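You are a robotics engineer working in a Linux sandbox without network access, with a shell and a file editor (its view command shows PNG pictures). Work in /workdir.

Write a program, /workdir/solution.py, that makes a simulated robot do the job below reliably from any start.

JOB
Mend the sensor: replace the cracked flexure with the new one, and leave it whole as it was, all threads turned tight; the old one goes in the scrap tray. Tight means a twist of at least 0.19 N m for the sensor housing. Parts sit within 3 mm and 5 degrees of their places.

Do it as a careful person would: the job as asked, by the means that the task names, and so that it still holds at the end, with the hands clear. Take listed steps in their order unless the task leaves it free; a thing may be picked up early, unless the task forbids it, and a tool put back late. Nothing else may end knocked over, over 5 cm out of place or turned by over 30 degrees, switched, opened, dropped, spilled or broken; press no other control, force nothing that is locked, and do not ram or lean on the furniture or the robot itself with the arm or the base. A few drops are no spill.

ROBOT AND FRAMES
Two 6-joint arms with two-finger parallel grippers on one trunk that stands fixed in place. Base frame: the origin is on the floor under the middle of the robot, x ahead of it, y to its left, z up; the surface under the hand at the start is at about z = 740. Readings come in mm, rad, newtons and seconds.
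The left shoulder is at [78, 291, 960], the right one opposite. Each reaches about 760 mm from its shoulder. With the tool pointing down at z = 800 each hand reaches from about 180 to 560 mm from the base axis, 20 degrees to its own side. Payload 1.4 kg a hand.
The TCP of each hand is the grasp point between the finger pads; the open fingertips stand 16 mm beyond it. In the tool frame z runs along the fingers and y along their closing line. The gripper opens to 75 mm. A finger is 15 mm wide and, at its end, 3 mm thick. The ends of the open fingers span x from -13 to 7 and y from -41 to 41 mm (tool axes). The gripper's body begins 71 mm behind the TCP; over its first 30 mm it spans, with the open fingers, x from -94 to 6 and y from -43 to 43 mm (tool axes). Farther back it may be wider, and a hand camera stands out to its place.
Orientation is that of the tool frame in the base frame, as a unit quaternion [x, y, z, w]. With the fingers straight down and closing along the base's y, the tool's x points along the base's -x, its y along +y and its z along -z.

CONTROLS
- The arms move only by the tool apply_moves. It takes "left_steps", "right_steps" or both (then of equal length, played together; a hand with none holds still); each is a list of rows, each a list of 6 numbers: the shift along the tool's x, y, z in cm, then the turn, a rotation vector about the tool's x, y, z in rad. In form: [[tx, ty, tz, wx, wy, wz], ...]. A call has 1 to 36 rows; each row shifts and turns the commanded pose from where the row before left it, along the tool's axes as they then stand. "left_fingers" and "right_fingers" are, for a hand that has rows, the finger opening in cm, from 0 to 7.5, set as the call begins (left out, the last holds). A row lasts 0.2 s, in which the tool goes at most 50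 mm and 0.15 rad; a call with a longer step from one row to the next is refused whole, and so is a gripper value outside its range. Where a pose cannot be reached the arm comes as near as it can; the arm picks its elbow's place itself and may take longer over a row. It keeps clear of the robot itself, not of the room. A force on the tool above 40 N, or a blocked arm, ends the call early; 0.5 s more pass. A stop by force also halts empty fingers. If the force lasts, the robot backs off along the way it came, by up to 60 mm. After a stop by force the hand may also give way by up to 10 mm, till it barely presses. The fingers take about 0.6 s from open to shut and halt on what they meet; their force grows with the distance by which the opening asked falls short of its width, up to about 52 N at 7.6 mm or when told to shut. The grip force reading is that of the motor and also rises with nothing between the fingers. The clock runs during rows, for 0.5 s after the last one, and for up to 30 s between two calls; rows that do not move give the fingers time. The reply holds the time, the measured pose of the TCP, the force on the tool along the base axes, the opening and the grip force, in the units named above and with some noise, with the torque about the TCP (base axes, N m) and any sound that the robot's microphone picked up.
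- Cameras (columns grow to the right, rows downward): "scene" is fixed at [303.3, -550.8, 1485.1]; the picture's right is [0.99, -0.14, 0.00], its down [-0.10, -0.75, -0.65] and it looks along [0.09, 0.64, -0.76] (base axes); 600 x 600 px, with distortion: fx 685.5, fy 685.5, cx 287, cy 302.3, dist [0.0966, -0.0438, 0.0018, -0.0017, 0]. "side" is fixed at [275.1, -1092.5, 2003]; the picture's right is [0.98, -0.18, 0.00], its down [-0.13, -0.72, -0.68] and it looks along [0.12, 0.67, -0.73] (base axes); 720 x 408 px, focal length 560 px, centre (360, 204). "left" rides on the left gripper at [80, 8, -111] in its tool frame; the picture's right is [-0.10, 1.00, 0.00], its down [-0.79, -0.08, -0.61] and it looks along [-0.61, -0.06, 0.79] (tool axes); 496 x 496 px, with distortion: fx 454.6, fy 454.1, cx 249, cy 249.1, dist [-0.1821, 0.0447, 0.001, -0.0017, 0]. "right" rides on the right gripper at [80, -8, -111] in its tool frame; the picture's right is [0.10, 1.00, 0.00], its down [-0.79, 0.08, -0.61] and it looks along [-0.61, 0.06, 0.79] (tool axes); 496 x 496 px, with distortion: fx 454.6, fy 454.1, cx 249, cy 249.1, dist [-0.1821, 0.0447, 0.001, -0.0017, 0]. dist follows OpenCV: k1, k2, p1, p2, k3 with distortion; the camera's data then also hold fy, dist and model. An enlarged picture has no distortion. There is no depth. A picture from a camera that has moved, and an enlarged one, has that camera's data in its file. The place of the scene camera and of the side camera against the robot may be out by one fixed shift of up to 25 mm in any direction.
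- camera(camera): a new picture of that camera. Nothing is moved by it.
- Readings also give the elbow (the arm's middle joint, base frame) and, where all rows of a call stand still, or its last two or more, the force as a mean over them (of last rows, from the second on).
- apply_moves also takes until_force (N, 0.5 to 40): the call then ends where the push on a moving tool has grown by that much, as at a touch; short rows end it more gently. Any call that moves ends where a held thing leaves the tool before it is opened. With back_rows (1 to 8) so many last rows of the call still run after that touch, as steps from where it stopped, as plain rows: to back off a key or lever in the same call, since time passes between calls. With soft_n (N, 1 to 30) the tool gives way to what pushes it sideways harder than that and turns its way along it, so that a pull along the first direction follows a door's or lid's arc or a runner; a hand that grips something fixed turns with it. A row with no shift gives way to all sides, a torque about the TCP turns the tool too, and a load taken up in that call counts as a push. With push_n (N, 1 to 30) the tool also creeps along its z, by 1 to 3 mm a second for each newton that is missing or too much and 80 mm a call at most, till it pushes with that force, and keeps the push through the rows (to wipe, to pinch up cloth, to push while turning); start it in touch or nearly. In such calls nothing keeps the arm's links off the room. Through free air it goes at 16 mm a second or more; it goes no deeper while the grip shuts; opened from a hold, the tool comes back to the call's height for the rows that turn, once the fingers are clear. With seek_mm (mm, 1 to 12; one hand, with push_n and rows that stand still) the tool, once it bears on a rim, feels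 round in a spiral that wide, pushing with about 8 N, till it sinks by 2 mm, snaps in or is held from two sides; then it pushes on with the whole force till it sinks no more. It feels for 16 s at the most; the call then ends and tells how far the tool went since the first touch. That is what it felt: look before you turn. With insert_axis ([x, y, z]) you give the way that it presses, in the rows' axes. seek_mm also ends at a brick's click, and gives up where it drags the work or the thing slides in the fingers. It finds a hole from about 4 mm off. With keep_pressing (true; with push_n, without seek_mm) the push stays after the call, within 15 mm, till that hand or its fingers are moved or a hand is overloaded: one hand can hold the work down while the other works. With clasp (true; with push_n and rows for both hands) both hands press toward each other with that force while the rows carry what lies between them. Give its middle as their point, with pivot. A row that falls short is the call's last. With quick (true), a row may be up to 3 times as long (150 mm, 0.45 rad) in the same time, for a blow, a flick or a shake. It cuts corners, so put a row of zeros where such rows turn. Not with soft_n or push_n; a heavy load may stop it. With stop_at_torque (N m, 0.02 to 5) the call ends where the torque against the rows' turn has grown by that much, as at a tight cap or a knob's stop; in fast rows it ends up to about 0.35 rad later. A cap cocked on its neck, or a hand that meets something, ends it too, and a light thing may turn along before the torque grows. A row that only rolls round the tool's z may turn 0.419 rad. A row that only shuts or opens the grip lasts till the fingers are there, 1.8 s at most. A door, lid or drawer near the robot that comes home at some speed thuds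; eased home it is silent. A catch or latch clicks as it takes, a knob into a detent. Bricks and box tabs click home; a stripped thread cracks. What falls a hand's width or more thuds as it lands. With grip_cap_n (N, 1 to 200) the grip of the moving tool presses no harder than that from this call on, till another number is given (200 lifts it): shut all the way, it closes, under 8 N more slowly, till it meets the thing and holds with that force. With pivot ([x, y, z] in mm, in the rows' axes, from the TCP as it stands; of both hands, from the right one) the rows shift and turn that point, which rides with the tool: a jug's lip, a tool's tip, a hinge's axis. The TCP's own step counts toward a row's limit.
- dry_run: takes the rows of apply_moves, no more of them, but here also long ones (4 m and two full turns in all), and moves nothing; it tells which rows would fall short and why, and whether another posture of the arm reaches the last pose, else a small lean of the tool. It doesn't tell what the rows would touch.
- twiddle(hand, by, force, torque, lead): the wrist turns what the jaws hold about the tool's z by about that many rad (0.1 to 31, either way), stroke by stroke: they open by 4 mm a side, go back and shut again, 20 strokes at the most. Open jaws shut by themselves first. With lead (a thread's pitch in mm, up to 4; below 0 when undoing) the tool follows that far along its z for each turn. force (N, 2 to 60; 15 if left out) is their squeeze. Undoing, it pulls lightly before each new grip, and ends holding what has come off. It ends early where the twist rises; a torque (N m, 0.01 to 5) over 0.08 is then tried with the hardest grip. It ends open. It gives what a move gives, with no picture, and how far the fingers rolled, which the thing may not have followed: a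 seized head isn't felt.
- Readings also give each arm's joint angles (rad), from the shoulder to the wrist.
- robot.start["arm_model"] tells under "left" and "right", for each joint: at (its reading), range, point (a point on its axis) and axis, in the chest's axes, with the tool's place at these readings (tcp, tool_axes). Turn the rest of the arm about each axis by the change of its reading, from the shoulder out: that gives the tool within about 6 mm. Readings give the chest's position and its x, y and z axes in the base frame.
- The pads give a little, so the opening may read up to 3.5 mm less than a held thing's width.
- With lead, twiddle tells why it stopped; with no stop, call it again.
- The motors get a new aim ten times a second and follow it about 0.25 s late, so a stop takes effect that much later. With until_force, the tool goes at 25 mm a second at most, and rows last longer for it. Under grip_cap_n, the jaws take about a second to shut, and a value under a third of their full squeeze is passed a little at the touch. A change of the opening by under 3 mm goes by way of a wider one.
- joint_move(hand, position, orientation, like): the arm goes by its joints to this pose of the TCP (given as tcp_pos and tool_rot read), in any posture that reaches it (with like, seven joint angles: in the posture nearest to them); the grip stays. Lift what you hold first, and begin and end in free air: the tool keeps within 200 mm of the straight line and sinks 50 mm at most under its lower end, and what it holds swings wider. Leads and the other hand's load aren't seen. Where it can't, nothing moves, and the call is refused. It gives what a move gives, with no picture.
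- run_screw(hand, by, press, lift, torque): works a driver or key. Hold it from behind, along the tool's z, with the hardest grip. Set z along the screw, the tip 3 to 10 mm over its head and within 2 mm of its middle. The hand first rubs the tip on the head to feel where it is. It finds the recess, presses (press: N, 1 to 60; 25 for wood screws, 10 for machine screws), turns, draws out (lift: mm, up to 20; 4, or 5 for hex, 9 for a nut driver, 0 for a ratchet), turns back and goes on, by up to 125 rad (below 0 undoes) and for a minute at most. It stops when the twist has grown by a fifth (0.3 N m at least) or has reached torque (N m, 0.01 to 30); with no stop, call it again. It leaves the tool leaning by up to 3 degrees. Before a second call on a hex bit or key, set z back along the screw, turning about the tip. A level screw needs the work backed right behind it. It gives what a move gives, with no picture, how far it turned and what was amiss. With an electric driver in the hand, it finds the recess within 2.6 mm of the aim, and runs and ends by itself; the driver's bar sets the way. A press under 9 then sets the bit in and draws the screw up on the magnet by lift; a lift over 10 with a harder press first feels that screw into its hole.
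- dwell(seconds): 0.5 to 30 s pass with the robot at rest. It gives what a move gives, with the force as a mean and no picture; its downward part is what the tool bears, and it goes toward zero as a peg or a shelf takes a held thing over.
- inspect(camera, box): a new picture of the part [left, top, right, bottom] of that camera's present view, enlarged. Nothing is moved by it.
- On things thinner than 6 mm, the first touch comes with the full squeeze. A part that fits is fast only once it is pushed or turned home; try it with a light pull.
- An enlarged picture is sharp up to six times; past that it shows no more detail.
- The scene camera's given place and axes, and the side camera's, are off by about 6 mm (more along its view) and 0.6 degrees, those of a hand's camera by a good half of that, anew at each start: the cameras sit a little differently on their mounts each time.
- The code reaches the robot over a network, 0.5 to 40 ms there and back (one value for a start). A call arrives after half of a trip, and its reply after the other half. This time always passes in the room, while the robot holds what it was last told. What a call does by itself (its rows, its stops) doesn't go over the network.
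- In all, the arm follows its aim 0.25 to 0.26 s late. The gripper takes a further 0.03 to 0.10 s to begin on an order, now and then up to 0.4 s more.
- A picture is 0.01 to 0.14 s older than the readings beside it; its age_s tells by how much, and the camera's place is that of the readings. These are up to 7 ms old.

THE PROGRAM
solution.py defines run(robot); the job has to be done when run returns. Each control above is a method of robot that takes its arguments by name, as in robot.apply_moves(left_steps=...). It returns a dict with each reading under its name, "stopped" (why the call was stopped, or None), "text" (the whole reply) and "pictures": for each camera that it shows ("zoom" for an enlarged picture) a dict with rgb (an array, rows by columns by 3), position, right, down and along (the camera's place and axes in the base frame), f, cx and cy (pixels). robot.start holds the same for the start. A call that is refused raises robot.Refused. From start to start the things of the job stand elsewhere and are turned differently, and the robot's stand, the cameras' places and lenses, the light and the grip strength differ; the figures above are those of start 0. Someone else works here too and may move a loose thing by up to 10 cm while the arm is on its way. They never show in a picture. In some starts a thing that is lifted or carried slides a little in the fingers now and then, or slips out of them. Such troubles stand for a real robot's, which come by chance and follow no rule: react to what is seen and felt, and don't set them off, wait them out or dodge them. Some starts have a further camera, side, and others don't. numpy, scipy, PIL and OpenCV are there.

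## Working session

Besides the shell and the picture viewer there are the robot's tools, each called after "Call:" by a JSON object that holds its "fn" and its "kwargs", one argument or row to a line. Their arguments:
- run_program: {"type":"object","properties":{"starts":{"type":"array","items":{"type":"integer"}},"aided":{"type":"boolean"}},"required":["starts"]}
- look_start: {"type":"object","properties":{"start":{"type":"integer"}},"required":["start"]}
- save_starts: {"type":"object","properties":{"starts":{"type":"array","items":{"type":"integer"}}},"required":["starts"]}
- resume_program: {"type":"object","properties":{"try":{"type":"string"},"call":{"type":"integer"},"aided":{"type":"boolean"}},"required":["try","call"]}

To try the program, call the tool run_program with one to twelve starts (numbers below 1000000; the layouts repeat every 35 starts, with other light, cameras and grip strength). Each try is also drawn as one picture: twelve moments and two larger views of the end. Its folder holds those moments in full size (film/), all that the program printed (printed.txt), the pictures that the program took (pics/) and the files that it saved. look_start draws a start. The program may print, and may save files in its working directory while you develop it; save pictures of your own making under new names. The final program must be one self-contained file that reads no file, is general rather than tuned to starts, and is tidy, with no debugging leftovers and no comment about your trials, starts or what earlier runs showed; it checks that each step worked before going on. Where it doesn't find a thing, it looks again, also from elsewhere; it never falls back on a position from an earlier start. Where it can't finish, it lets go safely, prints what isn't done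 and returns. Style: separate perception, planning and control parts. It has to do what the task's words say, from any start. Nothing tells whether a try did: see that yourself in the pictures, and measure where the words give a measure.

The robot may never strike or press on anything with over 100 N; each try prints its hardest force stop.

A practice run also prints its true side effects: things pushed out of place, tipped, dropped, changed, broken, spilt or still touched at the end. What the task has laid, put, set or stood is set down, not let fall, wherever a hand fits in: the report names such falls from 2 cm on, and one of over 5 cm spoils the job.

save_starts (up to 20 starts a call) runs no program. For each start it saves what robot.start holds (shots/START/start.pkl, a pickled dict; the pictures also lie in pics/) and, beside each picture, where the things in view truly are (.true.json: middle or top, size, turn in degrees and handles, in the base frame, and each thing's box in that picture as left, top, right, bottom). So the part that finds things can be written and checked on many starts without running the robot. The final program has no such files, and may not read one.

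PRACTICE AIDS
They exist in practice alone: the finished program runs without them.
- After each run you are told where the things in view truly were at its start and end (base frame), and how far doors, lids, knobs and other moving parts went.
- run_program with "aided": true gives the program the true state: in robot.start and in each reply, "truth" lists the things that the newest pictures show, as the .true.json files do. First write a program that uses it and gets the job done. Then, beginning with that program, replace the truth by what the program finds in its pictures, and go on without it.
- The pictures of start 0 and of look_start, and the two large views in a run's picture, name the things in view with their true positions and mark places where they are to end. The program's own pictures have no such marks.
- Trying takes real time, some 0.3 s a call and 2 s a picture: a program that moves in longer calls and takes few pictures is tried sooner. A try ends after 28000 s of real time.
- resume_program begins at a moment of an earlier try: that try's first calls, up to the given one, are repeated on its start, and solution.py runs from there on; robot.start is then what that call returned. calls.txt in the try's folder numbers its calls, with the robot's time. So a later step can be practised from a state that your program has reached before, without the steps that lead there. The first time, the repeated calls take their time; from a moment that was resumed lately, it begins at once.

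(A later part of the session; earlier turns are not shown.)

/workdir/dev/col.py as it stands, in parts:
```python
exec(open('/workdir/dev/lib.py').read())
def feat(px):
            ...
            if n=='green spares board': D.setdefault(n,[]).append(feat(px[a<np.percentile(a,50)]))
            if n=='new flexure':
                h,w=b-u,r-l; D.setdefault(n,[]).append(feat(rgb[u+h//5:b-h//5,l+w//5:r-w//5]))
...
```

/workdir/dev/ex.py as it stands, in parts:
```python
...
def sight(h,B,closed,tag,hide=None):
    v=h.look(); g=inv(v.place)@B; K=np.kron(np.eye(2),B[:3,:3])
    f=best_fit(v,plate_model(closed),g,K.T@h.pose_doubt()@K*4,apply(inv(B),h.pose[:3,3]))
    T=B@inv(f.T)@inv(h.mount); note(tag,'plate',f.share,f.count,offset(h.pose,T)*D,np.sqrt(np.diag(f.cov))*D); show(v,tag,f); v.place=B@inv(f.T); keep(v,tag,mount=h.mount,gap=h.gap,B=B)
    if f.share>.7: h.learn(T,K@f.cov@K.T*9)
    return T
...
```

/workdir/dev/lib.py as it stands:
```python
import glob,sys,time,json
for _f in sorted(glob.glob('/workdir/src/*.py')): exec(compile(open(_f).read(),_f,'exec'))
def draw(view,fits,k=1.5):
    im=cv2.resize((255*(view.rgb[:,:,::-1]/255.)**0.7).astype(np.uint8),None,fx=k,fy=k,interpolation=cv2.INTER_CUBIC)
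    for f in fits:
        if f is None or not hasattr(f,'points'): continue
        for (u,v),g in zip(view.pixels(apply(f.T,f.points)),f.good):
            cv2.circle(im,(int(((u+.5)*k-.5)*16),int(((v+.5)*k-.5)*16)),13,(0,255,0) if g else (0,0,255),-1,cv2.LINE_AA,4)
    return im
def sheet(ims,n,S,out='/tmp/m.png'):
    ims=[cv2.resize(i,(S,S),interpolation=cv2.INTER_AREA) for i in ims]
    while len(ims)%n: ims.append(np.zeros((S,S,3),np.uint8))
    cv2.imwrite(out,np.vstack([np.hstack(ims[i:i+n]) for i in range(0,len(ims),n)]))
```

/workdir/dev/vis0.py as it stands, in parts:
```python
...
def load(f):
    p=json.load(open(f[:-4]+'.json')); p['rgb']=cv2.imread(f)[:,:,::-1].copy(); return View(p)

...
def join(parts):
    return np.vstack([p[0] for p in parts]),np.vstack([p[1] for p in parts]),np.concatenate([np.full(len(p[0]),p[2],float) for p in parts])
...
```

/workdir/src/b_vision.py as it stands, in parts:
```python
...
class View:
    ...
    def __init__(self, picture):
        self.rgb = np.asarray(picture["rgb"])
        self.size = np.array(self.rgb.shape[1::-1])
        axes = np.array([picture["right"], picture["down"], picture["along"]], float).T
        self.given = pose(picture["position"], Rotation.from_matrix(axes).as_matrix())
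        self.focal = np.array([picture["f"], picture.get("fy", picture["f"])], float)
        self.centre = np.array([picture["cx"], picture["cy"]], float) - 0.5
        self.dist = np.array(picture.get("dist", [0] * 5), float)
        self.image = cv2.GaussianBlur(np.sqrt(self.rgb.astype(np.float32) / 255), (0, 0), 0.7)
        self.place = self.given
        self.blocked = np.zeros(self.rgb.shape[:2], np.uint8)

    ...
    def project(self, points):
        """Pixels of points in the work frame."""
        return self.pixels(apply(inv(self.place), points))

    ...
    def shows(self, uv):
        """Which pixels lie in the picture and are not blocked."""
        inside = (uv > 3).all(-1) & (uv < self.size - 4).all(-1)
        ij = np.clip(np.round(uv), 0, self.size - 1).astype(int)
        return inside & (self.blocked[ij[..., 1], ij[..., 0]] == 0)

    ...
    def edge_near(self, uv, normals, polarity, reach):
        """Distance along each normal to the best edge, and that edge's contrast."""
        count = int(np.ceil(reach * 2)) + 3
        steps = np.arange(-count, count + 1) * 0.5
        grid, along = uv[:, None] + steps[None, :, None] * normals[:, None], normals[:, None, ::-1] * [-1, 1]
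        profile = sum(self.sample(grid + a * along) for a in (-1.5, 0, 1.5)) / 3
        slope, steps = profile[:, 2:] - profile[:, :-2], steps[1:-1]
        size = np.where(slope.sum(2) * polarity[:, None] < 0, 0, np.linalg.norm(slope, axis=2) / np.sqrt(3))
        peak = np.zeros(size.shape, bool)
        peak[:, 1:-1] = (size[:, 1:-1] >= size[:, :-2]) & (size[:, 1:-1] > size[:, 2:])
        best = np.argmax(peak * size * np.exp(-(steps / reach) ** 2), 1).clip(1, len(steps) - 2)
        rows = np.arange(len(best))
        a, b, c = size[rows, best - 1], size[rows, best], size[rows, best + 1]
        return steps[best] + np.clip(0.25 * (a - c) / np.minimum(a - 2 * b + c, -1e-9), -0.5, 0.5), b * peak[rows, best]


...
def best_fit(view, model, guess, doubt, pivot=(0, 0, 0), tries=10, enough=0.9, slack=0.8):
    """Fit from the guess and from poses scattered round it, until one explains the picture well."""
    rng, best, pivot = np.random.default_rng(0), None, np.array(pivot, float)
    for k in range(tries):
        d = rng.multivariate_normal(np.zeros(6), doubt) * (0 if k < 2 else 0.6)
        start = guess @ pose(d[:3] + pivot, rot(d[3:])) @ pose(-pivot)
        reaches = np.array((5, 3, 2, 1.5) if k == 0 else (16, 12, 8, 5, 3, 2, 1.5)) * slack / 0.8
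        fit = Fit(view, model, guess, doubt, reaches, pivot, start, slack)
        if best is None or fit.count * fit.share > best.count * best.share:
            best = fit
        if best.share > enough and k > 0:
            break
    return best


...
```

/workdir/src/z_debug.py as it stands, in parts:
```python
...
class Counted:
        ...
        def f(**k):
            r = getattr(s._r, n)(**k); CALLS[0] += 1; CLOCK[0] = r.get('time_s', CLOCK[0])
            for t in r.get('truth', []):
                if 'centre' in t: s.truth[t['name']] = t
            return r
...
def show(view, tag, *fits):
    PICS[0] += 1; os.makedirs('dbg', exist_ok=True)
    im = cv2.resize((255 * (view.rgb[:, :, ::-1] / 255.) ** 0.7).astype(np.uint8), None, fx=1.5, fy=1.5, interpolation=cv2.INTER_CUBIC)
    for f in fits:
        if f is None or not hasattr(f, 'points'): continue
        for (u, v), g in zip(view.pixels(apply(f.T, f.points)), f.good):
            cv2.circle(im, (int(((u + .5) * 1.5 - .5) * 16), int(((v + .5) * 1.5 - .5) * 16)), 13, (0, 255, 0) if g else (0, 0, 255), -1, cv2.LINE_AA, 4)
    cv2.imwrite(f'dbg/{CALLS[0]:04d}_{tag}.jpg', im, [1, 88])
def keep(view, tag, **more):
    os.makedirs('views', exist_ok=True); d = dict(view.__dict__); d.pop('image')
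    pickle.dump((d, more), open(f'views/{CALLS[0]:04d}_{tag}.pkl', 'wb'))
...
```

```bash
cd /workdir; mkdir -p old; cp -r src old/src1; cat > src/a_geometry.py <<'EOF'
"""Mend the force sensor: take it apart, swap the flexure, put it together again.

Lengths are in mm, angles in rad, poses are 4 x 4 matrices. The work frame is the
robot's base frame, pinned to the sensor's base plate as the hand cameras see it.
"""
import itertools

import cv2
import numpy as np
from scipy.spatial.transform import Rotation


class Trouble(Exception):
    """A step did not work."""


# ======================================================================== geometry

UP = np.array([0.0, 0.0, 1.0])


def rot(w):
    return Rotation.from_rotvec(w).as_matrix()


def rotvec(R):
    return Rotation.from_matrix(R).as_rotvec()


def pose(p=(0, 0, 0), R=np.eye(3)):
    T = np.eye(4)
    T[:3, :3], T[:3, 3] = R, p
    return T


def upright(p, yaw=0.0):
    return pose(p, rot(yaw * UP))


def inv(T):
    return pose(-T[:3, :3].T @ T[:3, 3], T[:3, :3].T)


def apply(T, points):
    return np.asarray(points, float) @ T[:3, :3].T + T[:3, 3]


def unit(v):
    return v / np.maximum(np.linalg.norm(v, axis=-1, keepdims=True), 1e-12)


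def norm(v):
    return float(np.linalg.norm(v))


def wrap(angle, period=2 * np.pi):
    return (angle + period / 2) % period - period / 2


def yaw_of(T):
    return np.arctan2(-T[..., 0, 1], T[..., 1, 1])


def lean_of(T):
    return np.arccos(np.clip(T[2, 2], -1, 1))


def apart(A, B):
    """Level distance between two poses."""
    return norm(A[:2, 3] - B[:2, 3])


def raised(T, dz):
    return pose(dz * UP) @ T


def at_height(T, z):
    return raised(T, z - T[2, 3])


def spun(T, angle):
    """T, turned about its own z."""
    return T @ upright((0, 0, 0), angle)


def offset(A, B):
    """Shift and turn that lead from pose A to pose B, in the work frame's axes."""
    return np.r_[B[:3, 3] - A[:3, 3], rotvec(B[:3, :3] @ A[:3, :3].T)]


def displaced(T, d):
    T = np.array(T, float)
    T[..., :3, 3] += d[..., :3]
    T[..., :3, :3] = rot(d[..., 3:]) @ T[..., :3, :3]
    return T


def tool_pose(p, yaw, pitch=0.0):
    """Fingers down, closing line level; pitch leans the fingertips away from the camera."""
    return pose(p, rot(yaw * UP) @ rot([0, -pitch, 0]) @ np.diag([-1.0, 1.0, -1.0]))


def circle(radius, count):
    a = (np.arange(count) + 0.5) * 2 * np.pi / count
    return radius * np.c_[np.cos(a), np.sin(a), 0 * a]


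def slab(start, way, low, high):
    way = np.where(np.abs(way) < 1e-9, 1e-9, way)
    a, b = (low - start) / way, (high - start) / way
    return np.minimum(a, b), np.maximum(a, b)


def beyond(excess):
    """Signed distance from a solid, given by how much a point exceeds each of its bounds."""
    return np.linalg.norm(np.maximum(excess, 0), axis=-1) + np.minimum(excess.max(-1), 0)


def across(points, out, eye):
    """Normals of a level edge that are square to the line of sight; out is its normal in the level."""
    N = unit(np.cross(np.cross(UP, out), points - eye))
    return N * np.sign((N * out).sum(1))[:, None]


class Box:
    """A flat block with rounded edges."""

    def __init__(self, low, high, bevel=0.0):
        self.low, self.high, self.bevel = np.array(low, float), np.array(high, float), bevel

    def distance(self, points, widen=0.0):
        return beyond(np.maximum(self.low - points, points - self.high) - [widen, widen, 0])

    def entry(self, eye, ways, grow=0.0):
        """Where each ray eye + t * way enters the solid (inf if it misses)."""
        a, b = slab(eye, ways, self.low - grow, self.high + grow)
        return np.where(a.max(1) < b.min(1), a.max(1), np.inf)

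    def outline(self, eye, step=2.5):
        """Points and outward normals of the outline as seen from eye."""
        low, high, points, normals = self.low + self.bevel, self.high - self.bevel, [], []
        for k, sign in itertools.product((0, 1), (-1, 1)):
            along = np.arange(self.low[1 - k] + 2, self.high[1 - k] - 1.99, step)
            P = np.zeros((len(along), 3))
            P[:, 1 - k], P[:, k] = along, high[k] if sign > 0 else low[k]
            P[:, 2] = low[2] if (eye[k] - P[0, k]) * sign > 0 else high[2]
            N = across(P, np.tile(sign * np.eye(3)[k], (len(P), 1)), eye)
            points.append(P + self.bevel * N)
            normals.append(N)
        return np.vstack(points), np.vstack(normals)


class Cylinder:
    """An upright cylinder."""

    def __init__(self, radius, low, high, xy=(0, 0)):
        self.radius, self.low, self.high, self.xy = radius, low, high, np.array(xy, float)

    def shifted(self, dz):
        return Cylinder(self.radius, self.low + dz, self.high + dz, self.xy)

    def hull(self, grow=0.0):
        rim = circle(self.radius + grow, 16)
        return np.vstack([rim + [*self.xy, self.low - grow], rim + [*self.xy, self.high + grow]])

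    def distance(self, points, widen=0.0):
        out, z = np.linalg.norm(points[..., :2] - self.xy, axis=-1), points[..., 2]
        return beyond(np.stack([out - self.radius - widen, np.maximum(self.low - z, z - self.high)], -1))

    def entry(self, eye, ways, grow=0.0):
        o = eye[:2] - self.xy
        A, B = np.maximum((ways[:, :2] ** 2).sum(1), 1e-12), ways[:, :2] @ o
        D = B * B - A * (o @ o - (self.radius + grow) ** 2)
        root = np.sqrt(np.maximum(D, 0))
        a, b = slab(eye[2], ways[:, 2], self.low - grow, self.high + grow)
        a, b = np.maximum(a, (-B - root) / A), np.minimum(b, (root - B) / A)
        return np.where((D > 0) & (a < b), a, np.inf)

    def sides(self, eye, step=2.0):
        """Points and outward normals of the two straight outlines."""
        o = eye[:2] - self.xy
        z = np.arange(self.low + 1, self.high - 0.99, step) if norm(o) > 1.05 * self.radius else np.zeros(0)
        half = np.arccos(min(1.0, self.radius / max(norm(o), 1e-9)))
        a = np.repeat(np.arctan2(o[1], o[0]) + np.array([-half, half]), len(z))
        N = np.c_[np.cos(a), np.sin(a), 0 * a]
        return N * self.radius + np.c_[np.tile(self.xy, (len(a), 1)), np.tile(z, 2)], N


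def in_sight(points, eye, solids, grow=0.0, reach=1.0):
    """Which points no solid hides; with reach=inf, which have none behind them either."""
    free = np.ones(len(points), bool)
    for solid in solids:
        free &= solid.entry(eye, points - eye, grow) >= reach
    return free


class Chain:
    """Kinematics of one arm."""

    def __init__(self, start, side):
        model = start["arm_model"][side]
        chest = pose(start["chest position"], np.array(start["chest axes"]).T)
        self.used = [k for k, axis in enumerate(model["axis"]) if norm(axis) > 0.5]
        self.at, self.limits = np.array(model["at"])[self.used], np.array(model["range"])[self.used]
        self.points = apply(chest, np.array(model["point"])[self.used])
        self.axes = unit(np.array(model["axis"])[self.used] @ chest[:3, :3].T)
        self.tool = chest @ pose(model["tcp"], rot(rotvec(np.array(model["tool_axes"]).T)))
        self.sense = np.sign(self.axes[0, 2])

    def forward(self, q):
        """Tool axes, tool place and Jacobian for each row of joint angles."""
        R, shift, axes, points = np.tile(np.eye(3), (len(q), 1, 1)), np.zeros((len(q), 3)), [], []
        for k in range(6):
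            axes.append(R @ self.axes[k])
            points.append(R @ self.points[k] + shift)
            R = R @ rot((q[:, k] - self.at[k])[:, None] * self.axes[k])
            shift = points[-1] - R @ self.points[k]
        p, axes, points = R @ self.tool[:3, 3] + shift, np.stack(axes, 1), np.stack(points, 1)
        jacobian = np.concatenate([np.cross(axes, p[:, None] - points), axes], 2).transpose(0, 2, 1)
        return R @ self.tool[:3, :3], p, jacobian

    def inverse(self, poses, near=None):
        """Joint angles for each pose, and how far they miss it."""
        if near is None:
            way = poses[:, :3, 3] - self.points[0]
            bearing = np.arctan2(way[:, 1], way[:, 0])
            q = np.tile([0, 0.7, 1.3, 1.1, 1.57, 0], (len(poses), 1))
            q[:, 0], q[:, 5] = self.sense * bearing, self.sense * wrap(bearing - yaw_of(poses))
        else:
            q = near.copy()
        weight = np.array([1, 1, 1, 200, 200, 200.0])
        for _ in range(9 if near is None else 4):
            R, p, J = self.forward(q)
            turn = rotvec(poses[:, :3, :3] @ R.transpose(0, 2, 1))
            miss, J = np.c_[poses[:, :3, 3] - p, turn] * weight, J * weight[:, None]
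            Jt = J.transpose(0, 2, 1)
            step = np.linalg.solve(Jt @ J + 30 * np.eye(6), Jt @ miss[..., None])[..., 0]
            q += step / np.maximum(1, np.abs(step).max(1, keepdims=True) / 0.4)
            q[:, 2] = np.maximum(q[:, 2], 0.3)
        return q, np.linalg.norm(miss, axis=1)

    def margin(self, q):
        """Distance of the nearest joint from its limit, or of the elbow from nearly straight."""
        low = np.where(np.arange(6) == 2, 0.4, self.limits[:, 0])
        return np.minimum(q - low, self.limits[:, 1] - q).min(1)

    def sensitivity(self, q):
        """How offsets of the joints, of the tool and of the arm's foot displace the tool."""
        R, p, J = self.forward(q)
        tool, foot = np.zeros((len(q), 6, 6)), np.tile(np.eye(6), (len(q), 1, 1))
        tool[:, :3, :3] = tool[:, 3:, 3:] = R
        foot[:, :3, 3:] = np.cross(np.eye(3), p[:, None] - [400, 0, 800]).transpose(0, 2, 1)
        return np.concatenate([J, tool, foot], 2)
EOF
cat > src/b_parts.py <<'EOF'


# =========================================================================== things

TABLE = 740.0
PIN_SPACING = 19.4
PIN_TOP = 76.0
THREAD_LENGTH, THREAD_PITCH = 4.6, 1.5


def round_mark(radius, z, xy=(0, 0)):
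    """Points and outward normals of a level circle."""
    out = circle(1.0, int(np.clip(radius * 3, 14, 80)))
    return out * radius + [*xy, z], out


def polygon_mark(corners, z, step=1.8):
    """Points and outward normals of a level polygon whose corners go round to the left."""
    corners, points, normals = np.c_[corners, np.full(len(corners), z)], [], []
    for a, b in zip(corners, np.roll(corners, -1, 0)):
        count = max(1, int(norm(b - a) / step))
        points.append(a + (np.arange(count)[:, None] + 0.5) / count * (b - a))
        normals.append(np.tile(unit(np.cross(b - a, UP)), (count, 1)))
    return np.vstack(points), np.vstack(normals)


def joined(marks):
    return np.vstack([m[0] for m in marks]), np.vstack([m[1] for m in marks])


def rectangle(x, y, centre=(0, 0)):
    return np.array([(x, y), (-x, y), (-x, -y), (x, -y)]) + centre


class Part:
    """A part of the sensor, with its origin in the middle of its underside.

    seat is its height over the table when fitted, body the cylinder that the fingers take,
    tip how high over the origin the fingertips end, marks the edges on the body's top.
    """

    def __init__(self, name, seat, colour, body, marks, tip=2.5, more=(), pinned=False):
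        self.name, self.seat, self.colour, self.body, self.tip, self.pinned = name, seat, colour, body, tip, pinned
        self.solids, self.marks = [body, *more], marks
        self.height = max(solid.high for solid in self.solids)


def ring(name, seat, colour, height, bore, pattern=()):
    holes = [round_mark(2.8, height, (0, side * PIN_SPACING)) for side in (-1, 1)]
    marks = [round_mark(bore, height), *holes, *(polygon_mark(corners, height) for corners in pattern)]
    return Part(name, seat, colour, Cylinder(24.95, 0, height), marks, pinned=True)


WINDOW = np.array([(7.3, 1.9), (14.6, 1.9), (10.6, 10.6), (1.9, 14.6), (1.9, 7.3)])
WINDOWS = [WINDOW @ rot(k * np.pi / 2 * UP)[:2, :2] for k in range(4)]
GAUGES = [rectangle(2, 3, centre) for centre in rectangle(10.5, 5)]

OLD = ring("cracked flexure", 32, "warm", 12, 4.6, WINDOWS)
NEW = ring("new flexure", 32, "plain", 12, 4.6, WINDOWS)
SPACER = ring("brass spacer", 44, "warm", 10, 14.3)
GAUGE = ring("gauge board", 54, "green", 12, 7.2, GAUGES)
CLAMP = ring("pressure ring", 66, "plain", 10, 14.3)
HOUSING = Part("housing", 24, "blue", Cylinder(29, 0, 58.3), [round_mark(5.9, 58.3)], tip=33)
STYLUS = Part("stylus", 36, "red", Cylinder(9, 46.5, 60.5), [], tip=49.5,
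              more=[Cylinder(4, 0, 46.5), Cylinder(2, 60.5, 91)])
BALL = np.array([0, 0, 87.0])
AS_FOUND = [OLD, SPACER, GAUGE, CLAMP, HOUSING, STYLUS]
MENDED = [NEW, SPACER, GAUGE, CLAMP, HOUSING, STYLUS]

# The base's frame lies on the table, with y through its two tabs and its two pins.
PLATE = [Box((-50, -50, 0), (50, 50, 11.8), 0.9), Box((-11.85, 45, 0), (11.85, 72.65, 3.7), 0.6),
         Box((-11.85, -72.65, 0), (11.85, -45, 3.7), 0.6)]
PLATE_OUTLINE = [(50, -50), (50, 50), (12, 50), (12, 72.5), (-12, 72.5), (-12, 50),
                 (-50, 50), (-50, -50), (-12, -50), (-12, -72.5), (12, -72.5), (12, -50)]
COLLAR = Cylinder(29, 12, 24)
CORE = [Cylinder(25.3, 24, 31.8), *(Cylinder(2, 32, PIN_TOP - 2, (0, side * PIN_SPACING)) for side in (-1, 1))]

TRAY_FLOOR = 4.0
TRAY = [Box((-55, -55, 0), (55, 55, TRAY_FLOOR)), Box((-55, -55, 0), (-51, 55, 25)), Box((51, -55, 0), (55, 55, 25)),
        Box((-55, -55, 0), (55, -51, 25)), Box((-55, 51, 0), (55, 55, 25))]
SPARES = Box((-85, -45, 0), (85, 45, 6))
SOCKET, SOCKET_BORE, SOCKET_OFFSET = Cylinder(8.5, 0, 30), 5.4, 45.0


def stacked(parts, origin):
    """The solids and marks of parts that sit as in the sensor, measured from the height origin."""
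    if HOUSING in parts:
        parts = parts[parts.index(HOUSING):]
    solids = [solid.shifted(part.seat - origin) for part in parts for solid in part.solids]
    marks = [(P + (part.seat - origin) * UP, out) for part in parts for P, out in part.marks]
    return solids, marks


class Pile:
    """One part, or several on top of each other, and the pose of the lowest."""

    def __init__(self, parts, T):
        self.parts, self.T, self.foot = list(parts), T, parts[0]
        self.solids, self.marks = stacked(self.parts, self.foot.seat)
        self.height = max(solid.high for solid in self.solids)
        self.width = 2 * self.foot.body.radius
        self.opening = min(75.0, self.width + 16)
        self.name = " + ".join(part.name for part in parts)

    def hull(self, grow=0.0):
        return np.vstack([solid.hull(grow) for solid in self.solids])
EOF
cat > src/c_vision.py <<'EOF'


# ====================================================================== perception

class View:
    """A picture with its lens; place is the camera's pose in the work frame."""

    def __init__(self, picture):
        self.rgb = np.asarray(picture["rgb"])
        self.size = np.array(self.rgb.shape[1::-1])
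        axes = np.array([picture["right"], picture["down"], picture["along"]], float).T
        self.place = pose(picture["position"], rot(rotvec(axes)))
        self.focal = np.array([picture["f"], picture.get("fy", picture["f"])], float)
        self.centre = np.array([picture["cx"], picture["cy"]], float) - 0.5
        self.dist = np.array(picture.get("dist", [0] * 5), float)
        self.image = cv2.GaussianBlur(np.sqrt(self.rgb.astype(np.float32) / 255), (0, 0), 0.7)
        self.blocked = np.zeros(self.rgb.shape[:2], np.uint8)

    def pixels(self, Q):
        """Pixels of points in the camera's frame."""
        depth = np.maximum(Q[..., 2], 1e-3)
        x, y = Q[..., 0] / depth, Q[..., 1] / depth
        r = np.minimum(x * x + y * y, 1.2)
        k1, k2, p1, p2, k3 = self.dist
        gain = 1 + r * (k1 + r * (k2 + r * k3))
        bent = [x * gain + 2 * p1 * x * y + p2 * (r + 2 * x * x), y * gain + p1 * (r + 2 * y * y) + 2 * p2 * x * y]
        return np.clip(np.stack(bent, -1) * self.focal + self.centre, -2e4, 2e4)

    def project(self, points):
        """Pixels of points in the work frame."""
        return self.pixels(apply(inv(self.place), points))

    def shows(self, uv):
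        """Which pixels lie in the picture and are not blocked."""
        inside = (uv > 3).all(-1) & (uv < self.size - 4).all(-1)
        ij = np.clip(np.round(uv), 0, self.size - 1).astype(int)
        return inside & (self.blocked[ij[..., 1], ij[..., 0]] == 0)

    def block(self, points):
        """Rule out the part of the picture that a convex body with these corners covers."""
        cv2.fillConvexPoly(self.blocked, cv2.convexHull(self.project(points).astype(np.int32)), 1)

    def sample(self, uv):
        uv = uv.astype(np.float32)
        return cv2.remap(self.image, uv[..., 0], uv[..., 1], cv2.INTER_LINEAR, borderMode=cv2.BORDER_REPLICATE)

    def from_above(self, centre, half, step):
        """The level through centre, redrawn as seen from above: its points, their colours, which are seen."""
        line = np.arange(-(half // step), half // step + 1) * step
        points = np.stack(np.meshgrid(line, line, [0], indexing="ij"), -1)[:, :, 0] + np.asarray(centre, float)
        uv = self.project(points)
        return points, self.sample(uv), self.shows(uv)

    def edge_near(self, uv, normals, polarity, reach):
        """Distance along each normal to the best edge, and that edge's contrast."""
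        count = int(np.ceil(reach * 2)) + 3
        steps = np.arange(-count, count + 1) * 0.5
        grid, along = uv[:, None] + steps[None, :, None] * normals[:, None], normals[:, None, ::-1] * [-1, 1]
        profile = sum(self.sample(grid + a * along) for a in (-1.5, 0, 1.5)) / 3
        slope, steps = profile[:, 2:] - profile[:, :-2], steps[1:-1]
        size = np.where(slope.sum(2) * polarity[:, None] < 0, 0, np.linalg.norm(slope, axis=2) / np.sqrt(3))
        peak = np.zeros(size.shape, bool)
        peak[:, 1:-1] = (size[:, 1:-1] >= size[:, :-2]) & (size[:, 1:-1] > size[:, 2:])
        best = np.argmax(peak * size * np.exp(-(steps / reach) ** 2), 1).clip(1, len(steps) - 2)
        rows = np.arange(len(best))
        a, b, c = size[rows, best - 1], size[rows, best], size[rows, best + 1]
        between = np.clip(0.25 * (a - c) / np.minimum(a - 2 * b + c, -1e-9), -0.5, 0.5)
        return steps[best] + between, b * peak[rows, best]


# ---- edge models: each maps the eye, in the model's frame, to edge points, their outward
# normals and their polarity (1: brighter outside, 0: either)

def edge_set(groups):
    """Join groups of (points, normals, polarity, which of them count)."""
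    return (np.vstack([P[keep] for P, _, _, keep in groups]), np.vstack([N[keep] for _, N, _, keep in groups]),
            np.concatenate([np.full(int(keep.sum()), float(sign)) for _, _, sign, keep in groups]))


def round_model(solids, marks=(), screens=(), boxes=()):
    """Cylinders with marks on them; screens hide edges, boxes are dark against the table."""
    rims = {}
    for solid in solids:
        for z in (solid.high - 0.2, solid.low + 0.2) if solid.radius > 3 else ():
            rims.setdefault((round(solid.radius / 2 - 0.1), round(z)), round_mark(solid.radius - 0.15, z, solid.xy))
    level, out = joined([*rims.values(), *marks])

    def model(eye):
        P, N = joined([(level, across(level, out, eye)), *(solid.sides(eye) for solid in solids)])
        groups = [(P, N, 0, in_sight(P, eye, solids, -0.45) & in_sight(P, eye, screens, 0.5))]
        for box in boxes:
            P, N = box.outline(eye)
            others = [*solids, *screens, *(b for b in boxes if b is not box)]
            groups.append((P, N, 1, in_sight(P, eye, others, 1.5, np.inf)))
        return edge_set(groups)
    return model


def base_model(tower, unsure=()):
    """The base with the parts on it; the unsure ones only hide what lies behind them."""
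    sure = [part for part in tower if part not in unsure]
    screens = [Cylinder(solid.radius + 1, solid.low, solid.high + 6) for solid in stacked(list(unsure), 0)[0]]
    solids, marks = stacked(sure, 0) if HOUSING not in unsure else ([], [])
    return round_model([COLLAR, *([] if HOUSING in tower else CORE), *solids], marks, screens, PLATE)


FINGER_EDGES = [((3.9, 0, 16), (-3.5, 0, 16), 5, (0, -1, 0)), ((-6.2, 0, 14.8), (-20.9, 0, -2.4), 16, (0, -1, 0)),
                ((6, 3.27, 12.9), (6, 7.3, -9.2), 12, (0, 1, 0)), ((5.6, 0.8, 16.2), (5.8, 1.8, 16.4), 3, (0, 0, 1))]
FINGER_HULLS = [[(7, -0.5, 17.5), (-6, -0.5, 17.5), (7, 3.6, 17.5), (7, 9, -13), (7, -0.5, -13), (-31, -0.5, -13)],
                [(7, 8.5, -11), (7, -0.5, -11), (-29, -0.5, -11), (7, 33, -62), (7, -0.5, -62), (-72, -0.5, -62)]]
PALM = [(x, y, z) for x in (-90, 8) for y in (-50, 50) for z in (-62, -70)]


def on_finger(points, gap, side):
    return (np.asarray(points, float) + [0, gap / 2, 0]) * [1, side, 1]


def finger_model(gap):
    def model(eye):
        groups = []
        for side, (a, b, count, out) in itertools.product((-1, 1), FINGER_EDGES):
            P = on_finger(np.linspace(a, b, count), gap, side)
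            N = unit(np.cross(P[-1] - P[0], P - eye))
            groups.append((P, N * np.sign(N @ (np.array(out) * [1, side, 1]))[:, None], 1, np.ones(count, bool)))
        return edge_set(groups)
    return model


def block_gripper(view, tool, gap):
    for side, hull in itertools.product((-1, 1), FINGER_HULLS):
        view.block(apply(tool, on_finger(hull, gap, side)))
    view.block(apply(tool, PALM))


# ---- fitting a model to a picture

def spread(*deviations):
    return np.diag(np.square(deviations))


class Fit:
    """Pose T of a model in the work frame, found by drawing its edges onto the picture's.

    The guess holds with the covariance doubt (three shifts, three turns about the point pivot,
    in the model's axes). share tells how many of the edges in view were found.
    """

    def __init__(self, view, model, guess, doubt, reaches, pivot=(0, 0, 0), start=np.zeros(6)):
        pivot, prior, camera = np.array(pivot, float), np.linalg.inv(doubt), inv(view.place)
        self.T, self.share, self.count, self.cov = self.stepped(guess, start, pivot), 0.0, 0, doubt
        slack = max(0.8, 0.33 * view.focal[0] / max(50.0, norm(apply(camera @ guess, pivot))))
        for reach in np.array(reaches) * slack / 0.8:
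            P, uv, normals, polarity = self.edges(view, model)
            if len(P) < 12:
                return
            shift, contrast = view.edge_near(uv, normals, polarity, reach)
            found, trust = uv + shift[:, None] * normals, np.clip((contrast - 0.004) / 0.016, 0, 1)
            for scale in np.maximum(reach * np.array([0.5, 0.4, 0.3]), 0.6 * slack):
                local = camera @ self.T
                Q = apply(local, P)
                uv = view.pixels(Q)
                miss = ((found - uv) * normals).sum(1)
                G = ((view.pixels(Q + 0.01 * local[:3, :3].T[:, None]) - uv) * normals).sum(2).T / 0.01
                J, weight = np.c_[G, np.cross(P - pivot, G)], trust / (1 + (miss / scale) ** 2) ** 2 / scale ** 2
                drift = inv(guess) @ self.T
                H = J.T @ (J * weight[:, None]) + prior
                pull = prior @ np.r_[apply(drift, pivot) - pivot, rotvec(drift[:3, :3])]
                self.T = self.stepped(self.T, np.linalg.solve(H, J.T @ (weight * miss) - pull), pivot)
        good = (np.abs(((found - view.project(apply(self.T, P))) * normals).sum(1)) < slack) & (trust > 0.15)
        self.share, self.count, self.cov = good.mean(), int(good.sum()), np.linalg.inv(H)
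        self.points, self.good = P, good  #D

    @staticmethod
    def stepped(T, step, pivot):
        return T @ pose(step[:3] + pivot, rot(step[3:])) @ pose(-pivot)

    @property
    def merit(self):
        return self.count * self.share ** 2

    def edges(self, view, model):
        local = inv(view.place) @ self.T
        P, N, polarity = model(inv(local)[:3, 3])
        Q, M = apply(local, P), N @ local[:3, :3].T
        uv = view.pixels(Q)
        normals = unit(view.pixels(Q + 0.1 * unit(np.cross(M, Q))) - uv)[:, ::-1] * [1, -1]
        normals *= np.sign(((view.pixels(Q + 0.1 * M) - uv) * normals).sum(1))[:, None]
        seen = view.shows(uv) & (Q[:, 2] > 10)
        return P[seen], uv[seen], normals[seen], polarity[seen]


NARROW, WIDE = (4, 3, 2, 1.5, 1.5), (14, 10, 7, 5, 3, 2, 1.5, 1.5)


def best_of(fits):
    return max(fits, key=lambda fit: fit.merit, default=None)


def best_fit(view, model, guess, doubt, pivot=(0, 0, 0), tries=8, enough=0.85):
    """Fit from the guess and from poses scattered round it, until one explains the picture well."""
    rng = np.random.default_rng(0)
    best = best_of([Fit(view, model, guess, doubt, reaches, pivot) for reaches in (NARROW, WIDE)])
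    for _ in range(tries):
        if best.share > enough:
            break
        start = 0.7 * rng.multivariate_normal(np.zeros(6), doubt)
        best = best_of([best, Fit(view, model, guess, doubt, WIDE[1:], pivot, start)])
    return best


def fit_mount(view, mount, gap):
    """The tool as its own camera sees it, from the outline of the open fingers."""
    doubt, tool = spread(4, 4, 4, 0.003, 0.003, 0.003), view.place @ inv(mount)
    return best_of([Fit(view, finger_model(gap), tool, doubt, WIDE[2:], mount[:3, 3], np.r_[shift, 0, 0, 0])
                    for shift in itertools.product((-5, 0, 5), (-4, 0, 4), (-4, 4))])


# ---- colours

def hues(colours):
    """log(red / green) and log(blue / green)."""
    level = np.log(colours ** 2 + 0.008)
    return level[..., 0] - level[..., 1], level[..., 2] - level[..., 1]


def coloured(colours, name):
    red, blue = hues(colours)
    kinds = {"red": red > 0.65, "blue": (red < -0.2) & (blue > 0.1), "green": (red < -0.12) & (blue <= 0.1),
             "warm": (red > 0.12) & (red <= 0.65) & (blue < -0.38)}
    return kinds[name] if name in kinds else ~np.any(list(kinds.values()), 0)


def colour_share(view, points, name):
    uv = view.project(points)
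    uv = uv[view.shows(uv)]
    return coloured(view.sample(uv[None])[0], name).mean() if len(uv) > 3 else np.nan


def colours_match(view, pile, T):
    """Whether each part of the pile shows its colour, were the pile at T."""
    eye = apply(inv(T), view.place[:3, 3])
    for part in pile.parts:
        body = part.body.shifted(part.seat - pile.foot.seat)
        if part is STYLUS:
            points = circle(1.5, 8) + BALL + (part.seat - pile.foot.seat) * UP
        else:
            points = np.vstack([circle(body.radius, 60) + (body.low + body.high) / 2 * UP,
                                circle(body.radius - 2.5, 40 * part.pinned) + body.high * UP])
            points = points[in_sight(points, eye, pile.solids, -0.45)]
        if colour_share(view, apply(T, points), part.colour) < 0.35:
            return False
    return True


# ---- finding things from a rough idea of where they are

def peaks(score, count, spacing):
    """Indices of the highest, well separated values in a stack of maps."""
    top, found = score.max(0), []
    for _ in range(count):
        i, j = np.unravel_index(np.argmax(top), top.shape)
        found.append((int(np.argmax(score[:, i, j])), i, j, top[i, j]))
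        top[max(0, i - spacing):i + spacing, max(0, j - spacing):j + spacing] = -np.inf
    return found


def match_outline(view, mark, centre, half, yaws=(0.0,), step=1.0, count=4):
    """Places and yaws near centre at which the picture has edges like the level outline mark."""
    P, out = mark
    pad, bins = int(np.abs(P[:, :2]).max() * 1.42 / step) + 2, 12
    points, colours, seen = view.from_above(centre + P[0, 2] * UP, half + pad * step, step)
    slopes = np.stack([cv2.Sobel(colours, cv2.CV_32F, k, 1 - k) for k in (0, 1)], -1) / 8
    slopes = np.take_along_axis(slopes, np.linalg.norm(slopes, axis=3).argmax(2)[..., None, None], 2)[:, :, 0]
    size, angle = np.linalg.norm(slopes, axis=2), np.arctan2(slopes[..., 1], slopes[..., 0])
    size = size / (size + 0.012) * cv2.erode(seen.astype(np.uint8), np.ones((3, 3)))
    maps = [cv2.GaussianBlur((size * np.cos(2 * (angle - k * np.pi / bins))).astype(np.float32), (0, 0), 0.6)
            for k in range(bins)]
    maps = [(m + cv2.dilate(m, np.ones((3, 3)))) / 2 for m in maps]
    width = len(points) - 2 * pad
    score = np.zeros((len(yaws), width, width), np.float32)
    for k, yaw in enumerate(yaws):
        cells = np.round(P @ rot(yaw * UP).T / step).astype(int) + pad
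        kinds = np.round((np.arctan2(out[:, 1], out[:, 0]) + yaw) * bins / np.pi).astype(int) % bins
        for (i, j, _), kind in zip(cells, kinds):
            score[k] += maps[kind][i:i + width, j:j + width]
    return [(upright([*points[i + pad, j + pad, :2], centre[2]], yaws[k]), value / len(P))
            for k, i, j, value in peaks(score, count, int(6 / step) + 1) if value / len(P) > 0.08]


def match_patch(view, colour, size, z, centre, half, step=3.0):
    """Pose on the table of a rectangle of this colour near centre, and how well it matches."""
    points, colours, seen = view.from_above([*centre[:2], z], half + max(size), step)
    votes = np.where(coloured(colours, colour), 1, -1).astype(np.float32) * seen
    line = np.arange(-int(norm(size) / step) - 5, int(norm(size) / step) + 6) * step
    cells = np.stack(np.meshgrid(line, line, indexing="ij"), -1)
    yaws, score = np.arange(0, np.pi / 2 if size[0] == size[1] else np.pi, np.pi / 36), []
    for yaw in yaws:
        excess = (np.abs(cells @ rot(yaw * UP)[:2, :2]) - size).max(-1)
        kernel = np.where(excess < 0, 1, np.where(excess < 15, -1, 0)).astype(np.float32)
        score.append(cv2.filter2D(votes, -1, kernel / np.abs(kernel).sum(), borderType=cv2.BORDER_CONSTANT))
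    k, i, j, value = peaks(np.array(score), 1, 1)[0]
    return upright([*points[i, j, :2], TABLE], yaws[k]), value


def find_base(view, tower, yaws, unsure=()):
    """The sensor's base anywhere in the picture, though the camera's place is only roughly known."""
    middle = view.place[:3, 3] + view.place[:3, 2] * (TABLE + 40 - view.place[2, 3]) / min(view.place[2, 2], -0.5)
    points, colours, seen = view.from_above([*middle[:2], TABLE + 12], 360, 4.0)
    if not seen.any():
        return None
    light = colours.mean(2)
    dark = cv2.blur(((light < 0.8 * np.median(light[seen])) & seen).astype(np.float32), (25, 25))
    around = cv2.blur(((light < 0.8 * np.median(light[seen])) & seen).astype(np.float32), (45, 45))
    model, fits = base_model(tower, unsure), []
    for _, i, j, _ in peaks((dark - around)[None], 3, 20):
        found = [match for dz in (-14, 0, 14) for match in match_outline(
            view, polygon_mark(PLATE_OUTLINE, 8, 4), slid(view, points[i, j], TABLE + dz), 56, yaws, 2.0, 1)]
        for T, _ in sorted(found, key=lambda match: -match[1])[:2]:
            fits.append(best_fit(view, model, T, spread(6, 6, 10, 0.06, 0.06, 0.06), tries=5))
        if fits and best_of(fits).share > 0.8 and best_of(fits).count > 150:
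            break
    return best_of(fits)


def slid(view, point, z):
    """The point at height z on the same line of sight."""
    eye = view.place[:3, 3]
    return eye + (point - eye) * (z - eye[2]) / (point[2] - eye[2])


def fit_pile(view, pile, T, doubt, screens=(), tries=6):
    """Refine the pose T of a pile; the fit counts for nothing if the colours are wrong."""
    body = pile.foot.body
    fit = best_fit(view, round_model(pile.solids, pile.marks, screens), T, doubt, (body.low + body.high) / 2 * UP, tries)
    if not colours_match(view, pile, fit.T):
        fit.share = 0.0
    return fit


def find_pile(view, pile, centre, half, lean=0.03, screens=(), yaw=0.0):
    """A pile that stands within half of centre, its yaw given as near to yaw as its symmetry lets."""
    top = pile.parts[-1]
    face, rise = top.body, top.seat - pile.foot.seat
    rim = round_mark(face.radius - 0.2, face.high + rise)
    pattern = joined([rim, *((P + rise * UP, out) for P, out in top.marks)])
    yaws = yaw + np.arange(-12, 12) * np.pi / 24 if top.pinned else (yaw,)
    fits, doubt = [], spread(4, 4, 5, lean, lean, 0.1)
    for rough, _ in match_outline(view, rim if top.pinned else pattern, centre, half, count=3 if half < 60 else 8):
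        for T, _ in match_outline(view, pattern, rough[:3, 3], 3, yaws, count=1):
            if colours_match(view, pile, T):
                turns = (0, wrap(yaw_of(T) + np.pi / 2 - yaw, np.pi) + yaw - yaw_of(T)) if top.pinned else (0,)
                fits += [fit_pile(view, pile, spun(T, turn), doubt, screens, 2) for turn in turns]
        if fits and best_of(fits).share > 0.85:
            break
    return best_of(fits)


def find_socket(view, centre, half):
    """The socket on the spares board, within half of centre."""
    marks = [round_mark(SOCKET_BORE, SOCKET.high)]
    pattern, model = joined([round_mark(SOCKET.radius, SOCKET.high), *marks]), round_model([SOCKET], marks)
    return best_of([best_fit(view, model, T, spread(3, 3, 4, 0.012, 0.012, 0.01), SOCKET.high * UP, tries=2)
                    for T, _ in match_outline(view, pattern, centre, half, count=3)])


def bare_table(view, centre, half, step):
    """Which cells of a grid round centre the picture shows as plain, empty table."""
    _, colours, seen = view.from_above(centre, half, step)
    colours = cv2.GaussianBlur(colours, (0, 0), 0.6)
    (red, blue), light = hues(colours), np.log(colours.mean(2) + 1e-3)
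    beige = seen & (red > 0.02) & (red < 0.4) & (blue < -0.08) & (blue > -0.42)
    if beige.sum() < 100:
        return beige & False
    alike = np.hypot(red - np.median(red[beige]), blue - np.median(blue[beige])) < 0.1
    smooth = cv2.morphologyEx(light, cv2.MORPH_GRADIENT, np.ones((3, 3))) < 0.08
    return seen & alike & smooth & (light > np.median(light[beige]) - 0.3)
EOF
git mv 2>/dev/null; rm src/b_vision.py; mv src/c_control.py old/c_control_old.py
python3 - <<'EOF'
import re
p='/workdir/src/z_debug.py'; s=open(p).read()
s=s.replace("view.pixels(apply(f.T, f.points))","view.project(apply(f.T, f.points))"); open(p,'w').write(s)
p='/workdir/dev/lib.py'; s=open(p).read()
s=s.replace("view.pixels(apply(f.T,f.points))","view.project(apply(f.T,f.points))"); open(p,'w').write(s)
EOF
cat > dev/t1.py <<'EOF'
exec(open('/workdir/dev/lib.py').read())
ims=[]; yaws=np.arange(0,np.pi,np.pi/24)
for s in range(20):
    st=pickle.load(open(f'shots/{s}/start.pkl','rb'))
    for h in ('left','right'):
        tr={t['name']:t for t in json.load(open(f'shots/{s}/pics/000_{h}.true.json'))['things'] if 'centre' in t}
        v=View(st['pictures'][h]); tool=pose(st[h+'_tcp_pos'],Rotation.from_quat(st[h+'_tool_rot']).as_matrix()); block_gripper(v,tool,75)
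        t0=time.time(); f=find_base(v,AS_FOUND,yaws); t1=time.time(); out=[s,h[0]]
        S=np.array(tr['sensor housing']['centre']) if 'sensor housing' in tr else None
        if f: out+=['base %.2f %d'%(f.share,f.count), None if S is None else (f.T[:3,3]-[*S[:2],740]).round(), '%.1fs'%(t1-t0)]
        if f and f.share>.7 and S is not None:
            B=upright([*S[:2],740],np.round(yaw_of(f.T)/np.pi)*np.pi); v.place=B@inv(f.T)@v.place; f.T=B
        g=find_pile(v,Pile([NEW],None),np.array([*tool[:2,3]+[80,0],740]),220,0.08); t2=time.time()
        t=tr.get('new flexure')
        out+=['flex',('%.2f %d'%(g.share,g.count)) if g else None, ((apply(g.T,[0,0,6])-t['centre']).round(), round(np.degrees(wrap(yaw_of(g.T)-np.radians(t['yaw']+90),np.pi))),round(np.degrees(lean_of(g.T))),t['tilt']) if g and t else ('visible' if t else ''),'%.1fs'%(t2-t1)]
        for name,col,size,z in (('scrap tray','red',(55,55),752),('green spares board','green',(85,45),746)):
            T,val=match_patch(v,col,size,z,tool[:3,3]+[100,0,0],230); t=tr.get(name)
            if val>.35 or t: out+=[col,'%.2f'%val,(T[:2,3]-t['centre'][:2]).round() if t else '']
            if col=='green' and val>.45:
                k=best_of([x for x in (find_socket(v,apply(T,[e*45,0,6]),16) for e in (-1,1)) if x]); out+=['socket',k and '%.2f %d'%(k.share,k.count)]
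            else: k=None
        print(*out,'%.1fs'%(time.time()-t2)); ims.append(draw(v,[f,g,k]))
sheet(ims[:20],5,400); sheet(ims[20:],5,400,'/tmp/m2.png')
EOF
python3 dev/t1.py
```

```text
0 l base 0.82 342 [14.  2. -2.] 0.9s flex 0.51 128 (array([ 52., 243.,  -3.]), 39, 5, 0) 0.8s red 0.82 [1. 2.] green 0.29 [-1.  2.] 0.1s
0 r base 0.76 282 [-11. -26. -17.] 1.2s flex 0.84 213 (array([-3., -2.,  5.]), -1, 1, 0) 1.0s red 0.15 [ 156. -476.] green 0.94 [-2. -1.] socket 0.66 56 0.3s
1 l base 0.82 354 [-10.   8.  -1.] 0.4s flex 0.36 92 (array([155., 178.,  -5.]), 83, 6, 0) 0.9s red 0.68 [ 3. -3.] green 0.15 [266.  71.] 0.1s
1 r base 0.87 382 [17. 13.  6.] 0.2s flex 0.47 120 (array([ 161., -149.,   -8.]), 18, 4, 0) 1.0s red 0.15 [ 104. -493.] green 0.68 [-2.  1.] socket 0.71 60 0.3s
2 l base 0.33 147 [ 99. 127. -20.] 1.2s flex 0.89 226 (array([ 15., -11.,   4.]), 3, 3, 0) 0.2s red 0.76 [31. -9.] green 0.15 [155. 479.] 0.1s
2 r base 0.82 379 [ -1. -14. -12.] 0.4s flex 0.90 228 (array([-3., -1.,  4.]), 1, 1, 0) 0.2s red 0.23 [  1. -12.] green 0.70 [-1. -1.] socket 0.61 14 0.4s
3 l base 0.86 272 [ 9.  0. -6.] 0.3s flex 0.39 99 (array([107.,  29.,   1.]), -57, 2, 0) 1.0s red 0.85 [6. 3.] green 0.16 [255. 170.] 0.1s
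3 r base 0.75 277 [ 6. 13. -4.] 1.2s flex 0.74 186 (array([-3., -1.,  3.]), 1, 0, 0) 1.1s red 0.15 [  98. -134.] green 0.95 [-1.  0.] socket 0.59 51 0.2s
4 l base 0.81 255 [-22. -24.  -4.] 0.4s flex 0.50 127 (array([111.,  63.,  -1.]), 88, 1, 0) 0.5s red 0.87  0.1s
4 r base 0.50 25 [ 444. -130.   -1.] 1.3s flex 0.48 121 (array([ 150., -286.,   -0.]), -1, 1, 0) 1.1s 0.1s
5 l base 0.77 310 [ 7. -4.  4.] 1.2s flex 0.87 218 (array([-1.,  1.,  2.]), 0, 1, 0) 0.2s red 0.87 [7. 1.] green 0.15 [242. 450.] 0.1s
5 r base 0.81 47 [   3. -161.  -12.] 1.2s flex 0.16 41 (array([ -43., -372.,    5.]), 38, 12, 0) 1.0s red 0.14 [ -79. -383.] green 0.14 [ 18. -57.] 0.1s
6 l base 0.74 311 [ -2. -22.   1.] 1.3s flex 0.36 93 (array([183.,  40.,   1.]), 83, 11, 0) 1.0s red 0.84 [6. 3.] green 0.16 [209. 507.] 0.1s
6 r base 0.74 329 [ -7.  -6. -12.] 1.2s flex 0.82 205 (array([-4., -2.,  6.]), 0, 1, 0) 1.0s red 0.39 [-4. -4.] green 0.87 [-2. -4.] socket 0.27 17 0.2s
7 l base 0.76 341 [ 6. -6.  5.] 1.3s flex 0.75 183 (array([-2.,  1.,  2.]), 90, 2, 0) 1.0s red 0.81  0.1s
7 r base 0.35 97 [ 117. -477.   -4.] 1.2s flex 0.54 136 (array([ 106., -287.,   -6.]), -56, 1, 0) 1.0s 0.1s
8 l base 0.80 143 [ 14. -20.   9.] 1.2s flex 0.70 177 (array([-3.,  1.,  4.]), -2, 2, 0) 1.0s red 0.85 [6. 2.] 0.1s
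8 r base 0.67 74 [ -17. -134.    7.] 1.2s flex 0.43 103 (array([  24., -275.,    2.]), -43, 9, 0) 1.0s red 0.15 [  20. -768.] 0.1s
9 l base 0.75 297 [ 7.  2. -5.] 1.3s flex 0.40 101 (array([-89.,  86.,  -0.]), 66, 4, 0) 1.0s red 0.82  green 0.43  0.1s
9 r base 0.27 95 [  46. -323.    7.] 1.2s flex 0.44 110 (array([ -95., -244.,   -4.]), -29, 3, 0) 1.0s 0.1s
10 l base 0.82 359 [ 7.  1. -0.] 0.9s flex 0.88 212 (array([-0., -0.,  1.]), 0, 1, 0) 0.2s red 0.85 [2. 1.] green 0.27 [0. 1.] 0.1s
10 r base 0.76 247 [10.  4.  4.] 1.2s flex 0.54 138 (array([ -80., -230.,   -1.]), -9, 7, 0) 1.0s red 0.34 [ 4. -7.] green 0.96 [-2. -4.] socket 0.66 56 0.3s
11 l base 0.80 359 [  9.  28. -14.] 1.2s flex 0.40 102 (array([ 77., 216.,  -5.]), -63, 6, 0) 1.0s red 0.63  green 0.71 [-1.  1.] socket 0.72 61 0.3s
11 r base 0.40 85 [  69. -486.   -5.] 1.2s flex 0.48 122 (array([  60., -134.,   -5.]), 29, 2, 0) 1.0s green 0.14 [211. -80.] 0.1s
12 l base 0.78 325 [8. 5. 2.] 1.2s flex 0.80 205 (array([-2.,  0.,  1.]), 0, 1, 0) 0.9s red 0.37 [-0.  3.] green 0.53 [-2.  3.] socket 0.31 27 0.3s
12 r base 0.83 383 [  9. -19. -11.] 0.4s flex 0.91 231 (array([-2., -1.,  2.]), 0, 0, 0) 0.2s red 0.27 [-6. -4.] green 0.63 [-2. -1.] socket 0.10 5 0.2s
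13 l base 0.86 184 [  8. -24.   4.] 0.7s flex 0.81 205 (array([-5.,  4.,  6.]), 0, 2, 0) 1.0s red 0.79  0.1s
13 r base 0.21 83 [ -18. -421.  -20.] 0.9s flex 0.40 100 (array([ 169., -392.,    7.]), -55, 11, 0) 1.0s 0.1s
14 l base 0.74 216 [22.  5. -1.] 1.2s flex 0.69 174 (array([-1.,  0.,  1.]), -2, 2, 0) 1.0s red 0.83 [4. 3.] green 0.15 [175. 481.] 0.1s
14 r base 0.74 205 [10. -4. -5.] 1.2s flex 0.62 158 (array([-3.,  0.,  3.]), 0, 2, 0) 1.0s red 0.30 [  6. -15.] green 0.91 [-3. -2.] socket 0.62 53 0.3s
15 l base 0.74 310 [ 16. -26.   6.] 1.3s flex 0.39 100 (array([152., 143.,  -3.]), -19, 7, 0) 0.9s red 0.86 [4. 1.] green 0.15 [312. 163.] 0.1s
15 r base 0.84 315 [-7. -3.  1.] 0.4s flex 0.51 74 (array([ 156., -184.,   -8.]), -30, 8, 0) 0.8s red 0.25 [ -2. -17.] green 0.52 [-0. -2.] socket 0.68 58 0.2s
16 l base 0.85 206 [  4. -21.   2.] 0.3s flex 0.41 104 (array([137., 254.,  -2.]), 28, 5, 14) 0.7s red 0.74 [13.  2.] green 0.16 [239. 463.] 0.1s
16 r base 0.88 349 [ -6.  -2. -13.] 0.1s flex 0.30 75 (array([ -2., -15.,  -5.]), 56, 4, 14) 0.4s red 0.40 [-2. -4.] green 0.78 [-1.  1.] socket 0.81 69 0.3s
17 l base 0.85 193 [15.  6. -7.] 0.8s flex 0.43 106 (array([  7., 180.,  -8.]), -39, 6, 11) 0.7s red 0.57 [11. -1.] green 0.16 [196. 489.] 0.1s
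17 r base 0.98 228 [3. 9. 2.] 0.1s flex 0.87 221 (array([-0., -1., -0.]), 2, 9, 11) 0.3s red 0.15 [  71. -531.] green 0.89 [-2. -2.] socket 0.76 65 0.2s
18 l base 0.78 264 [10. -8.  3.] 1.2s flex 0.70 178 (array([-3.,  1.,  4.]), 1, 2, 0) 1.0s red 0.66 [2. 2.] green 0.30 [-2.  1.] 0.1s
18 r base 0.71 320 [-3. -1. -1.] 1.2s flex 0.85 126 (array([-3., -1.,  6.]), -90, 1, 0) 0.2s red 0.59 [ 6. -7.] green 0.89 [-0. -2.] socket 0.68 54 0.2s
19 l base 0.85 379 [-22.   7.  -7.] 0.4s flex 0.55 139 (array([179., 242.,  -8.]), 49, 5, 0) 0.8s red 0.67 [ 3. -3.] green 0.37 [-0.  2.] 0.1s
19 r base 0.84 369 [-8. 16.  8.] 0.9s flex 0.49 125 (array([ 83., -96.,  28.]), 83, 4, 0) 1.1s red 0.15 [ 109. -515.] green 0.90 [-2.  0.] socket 0.69 59 0.3s
```

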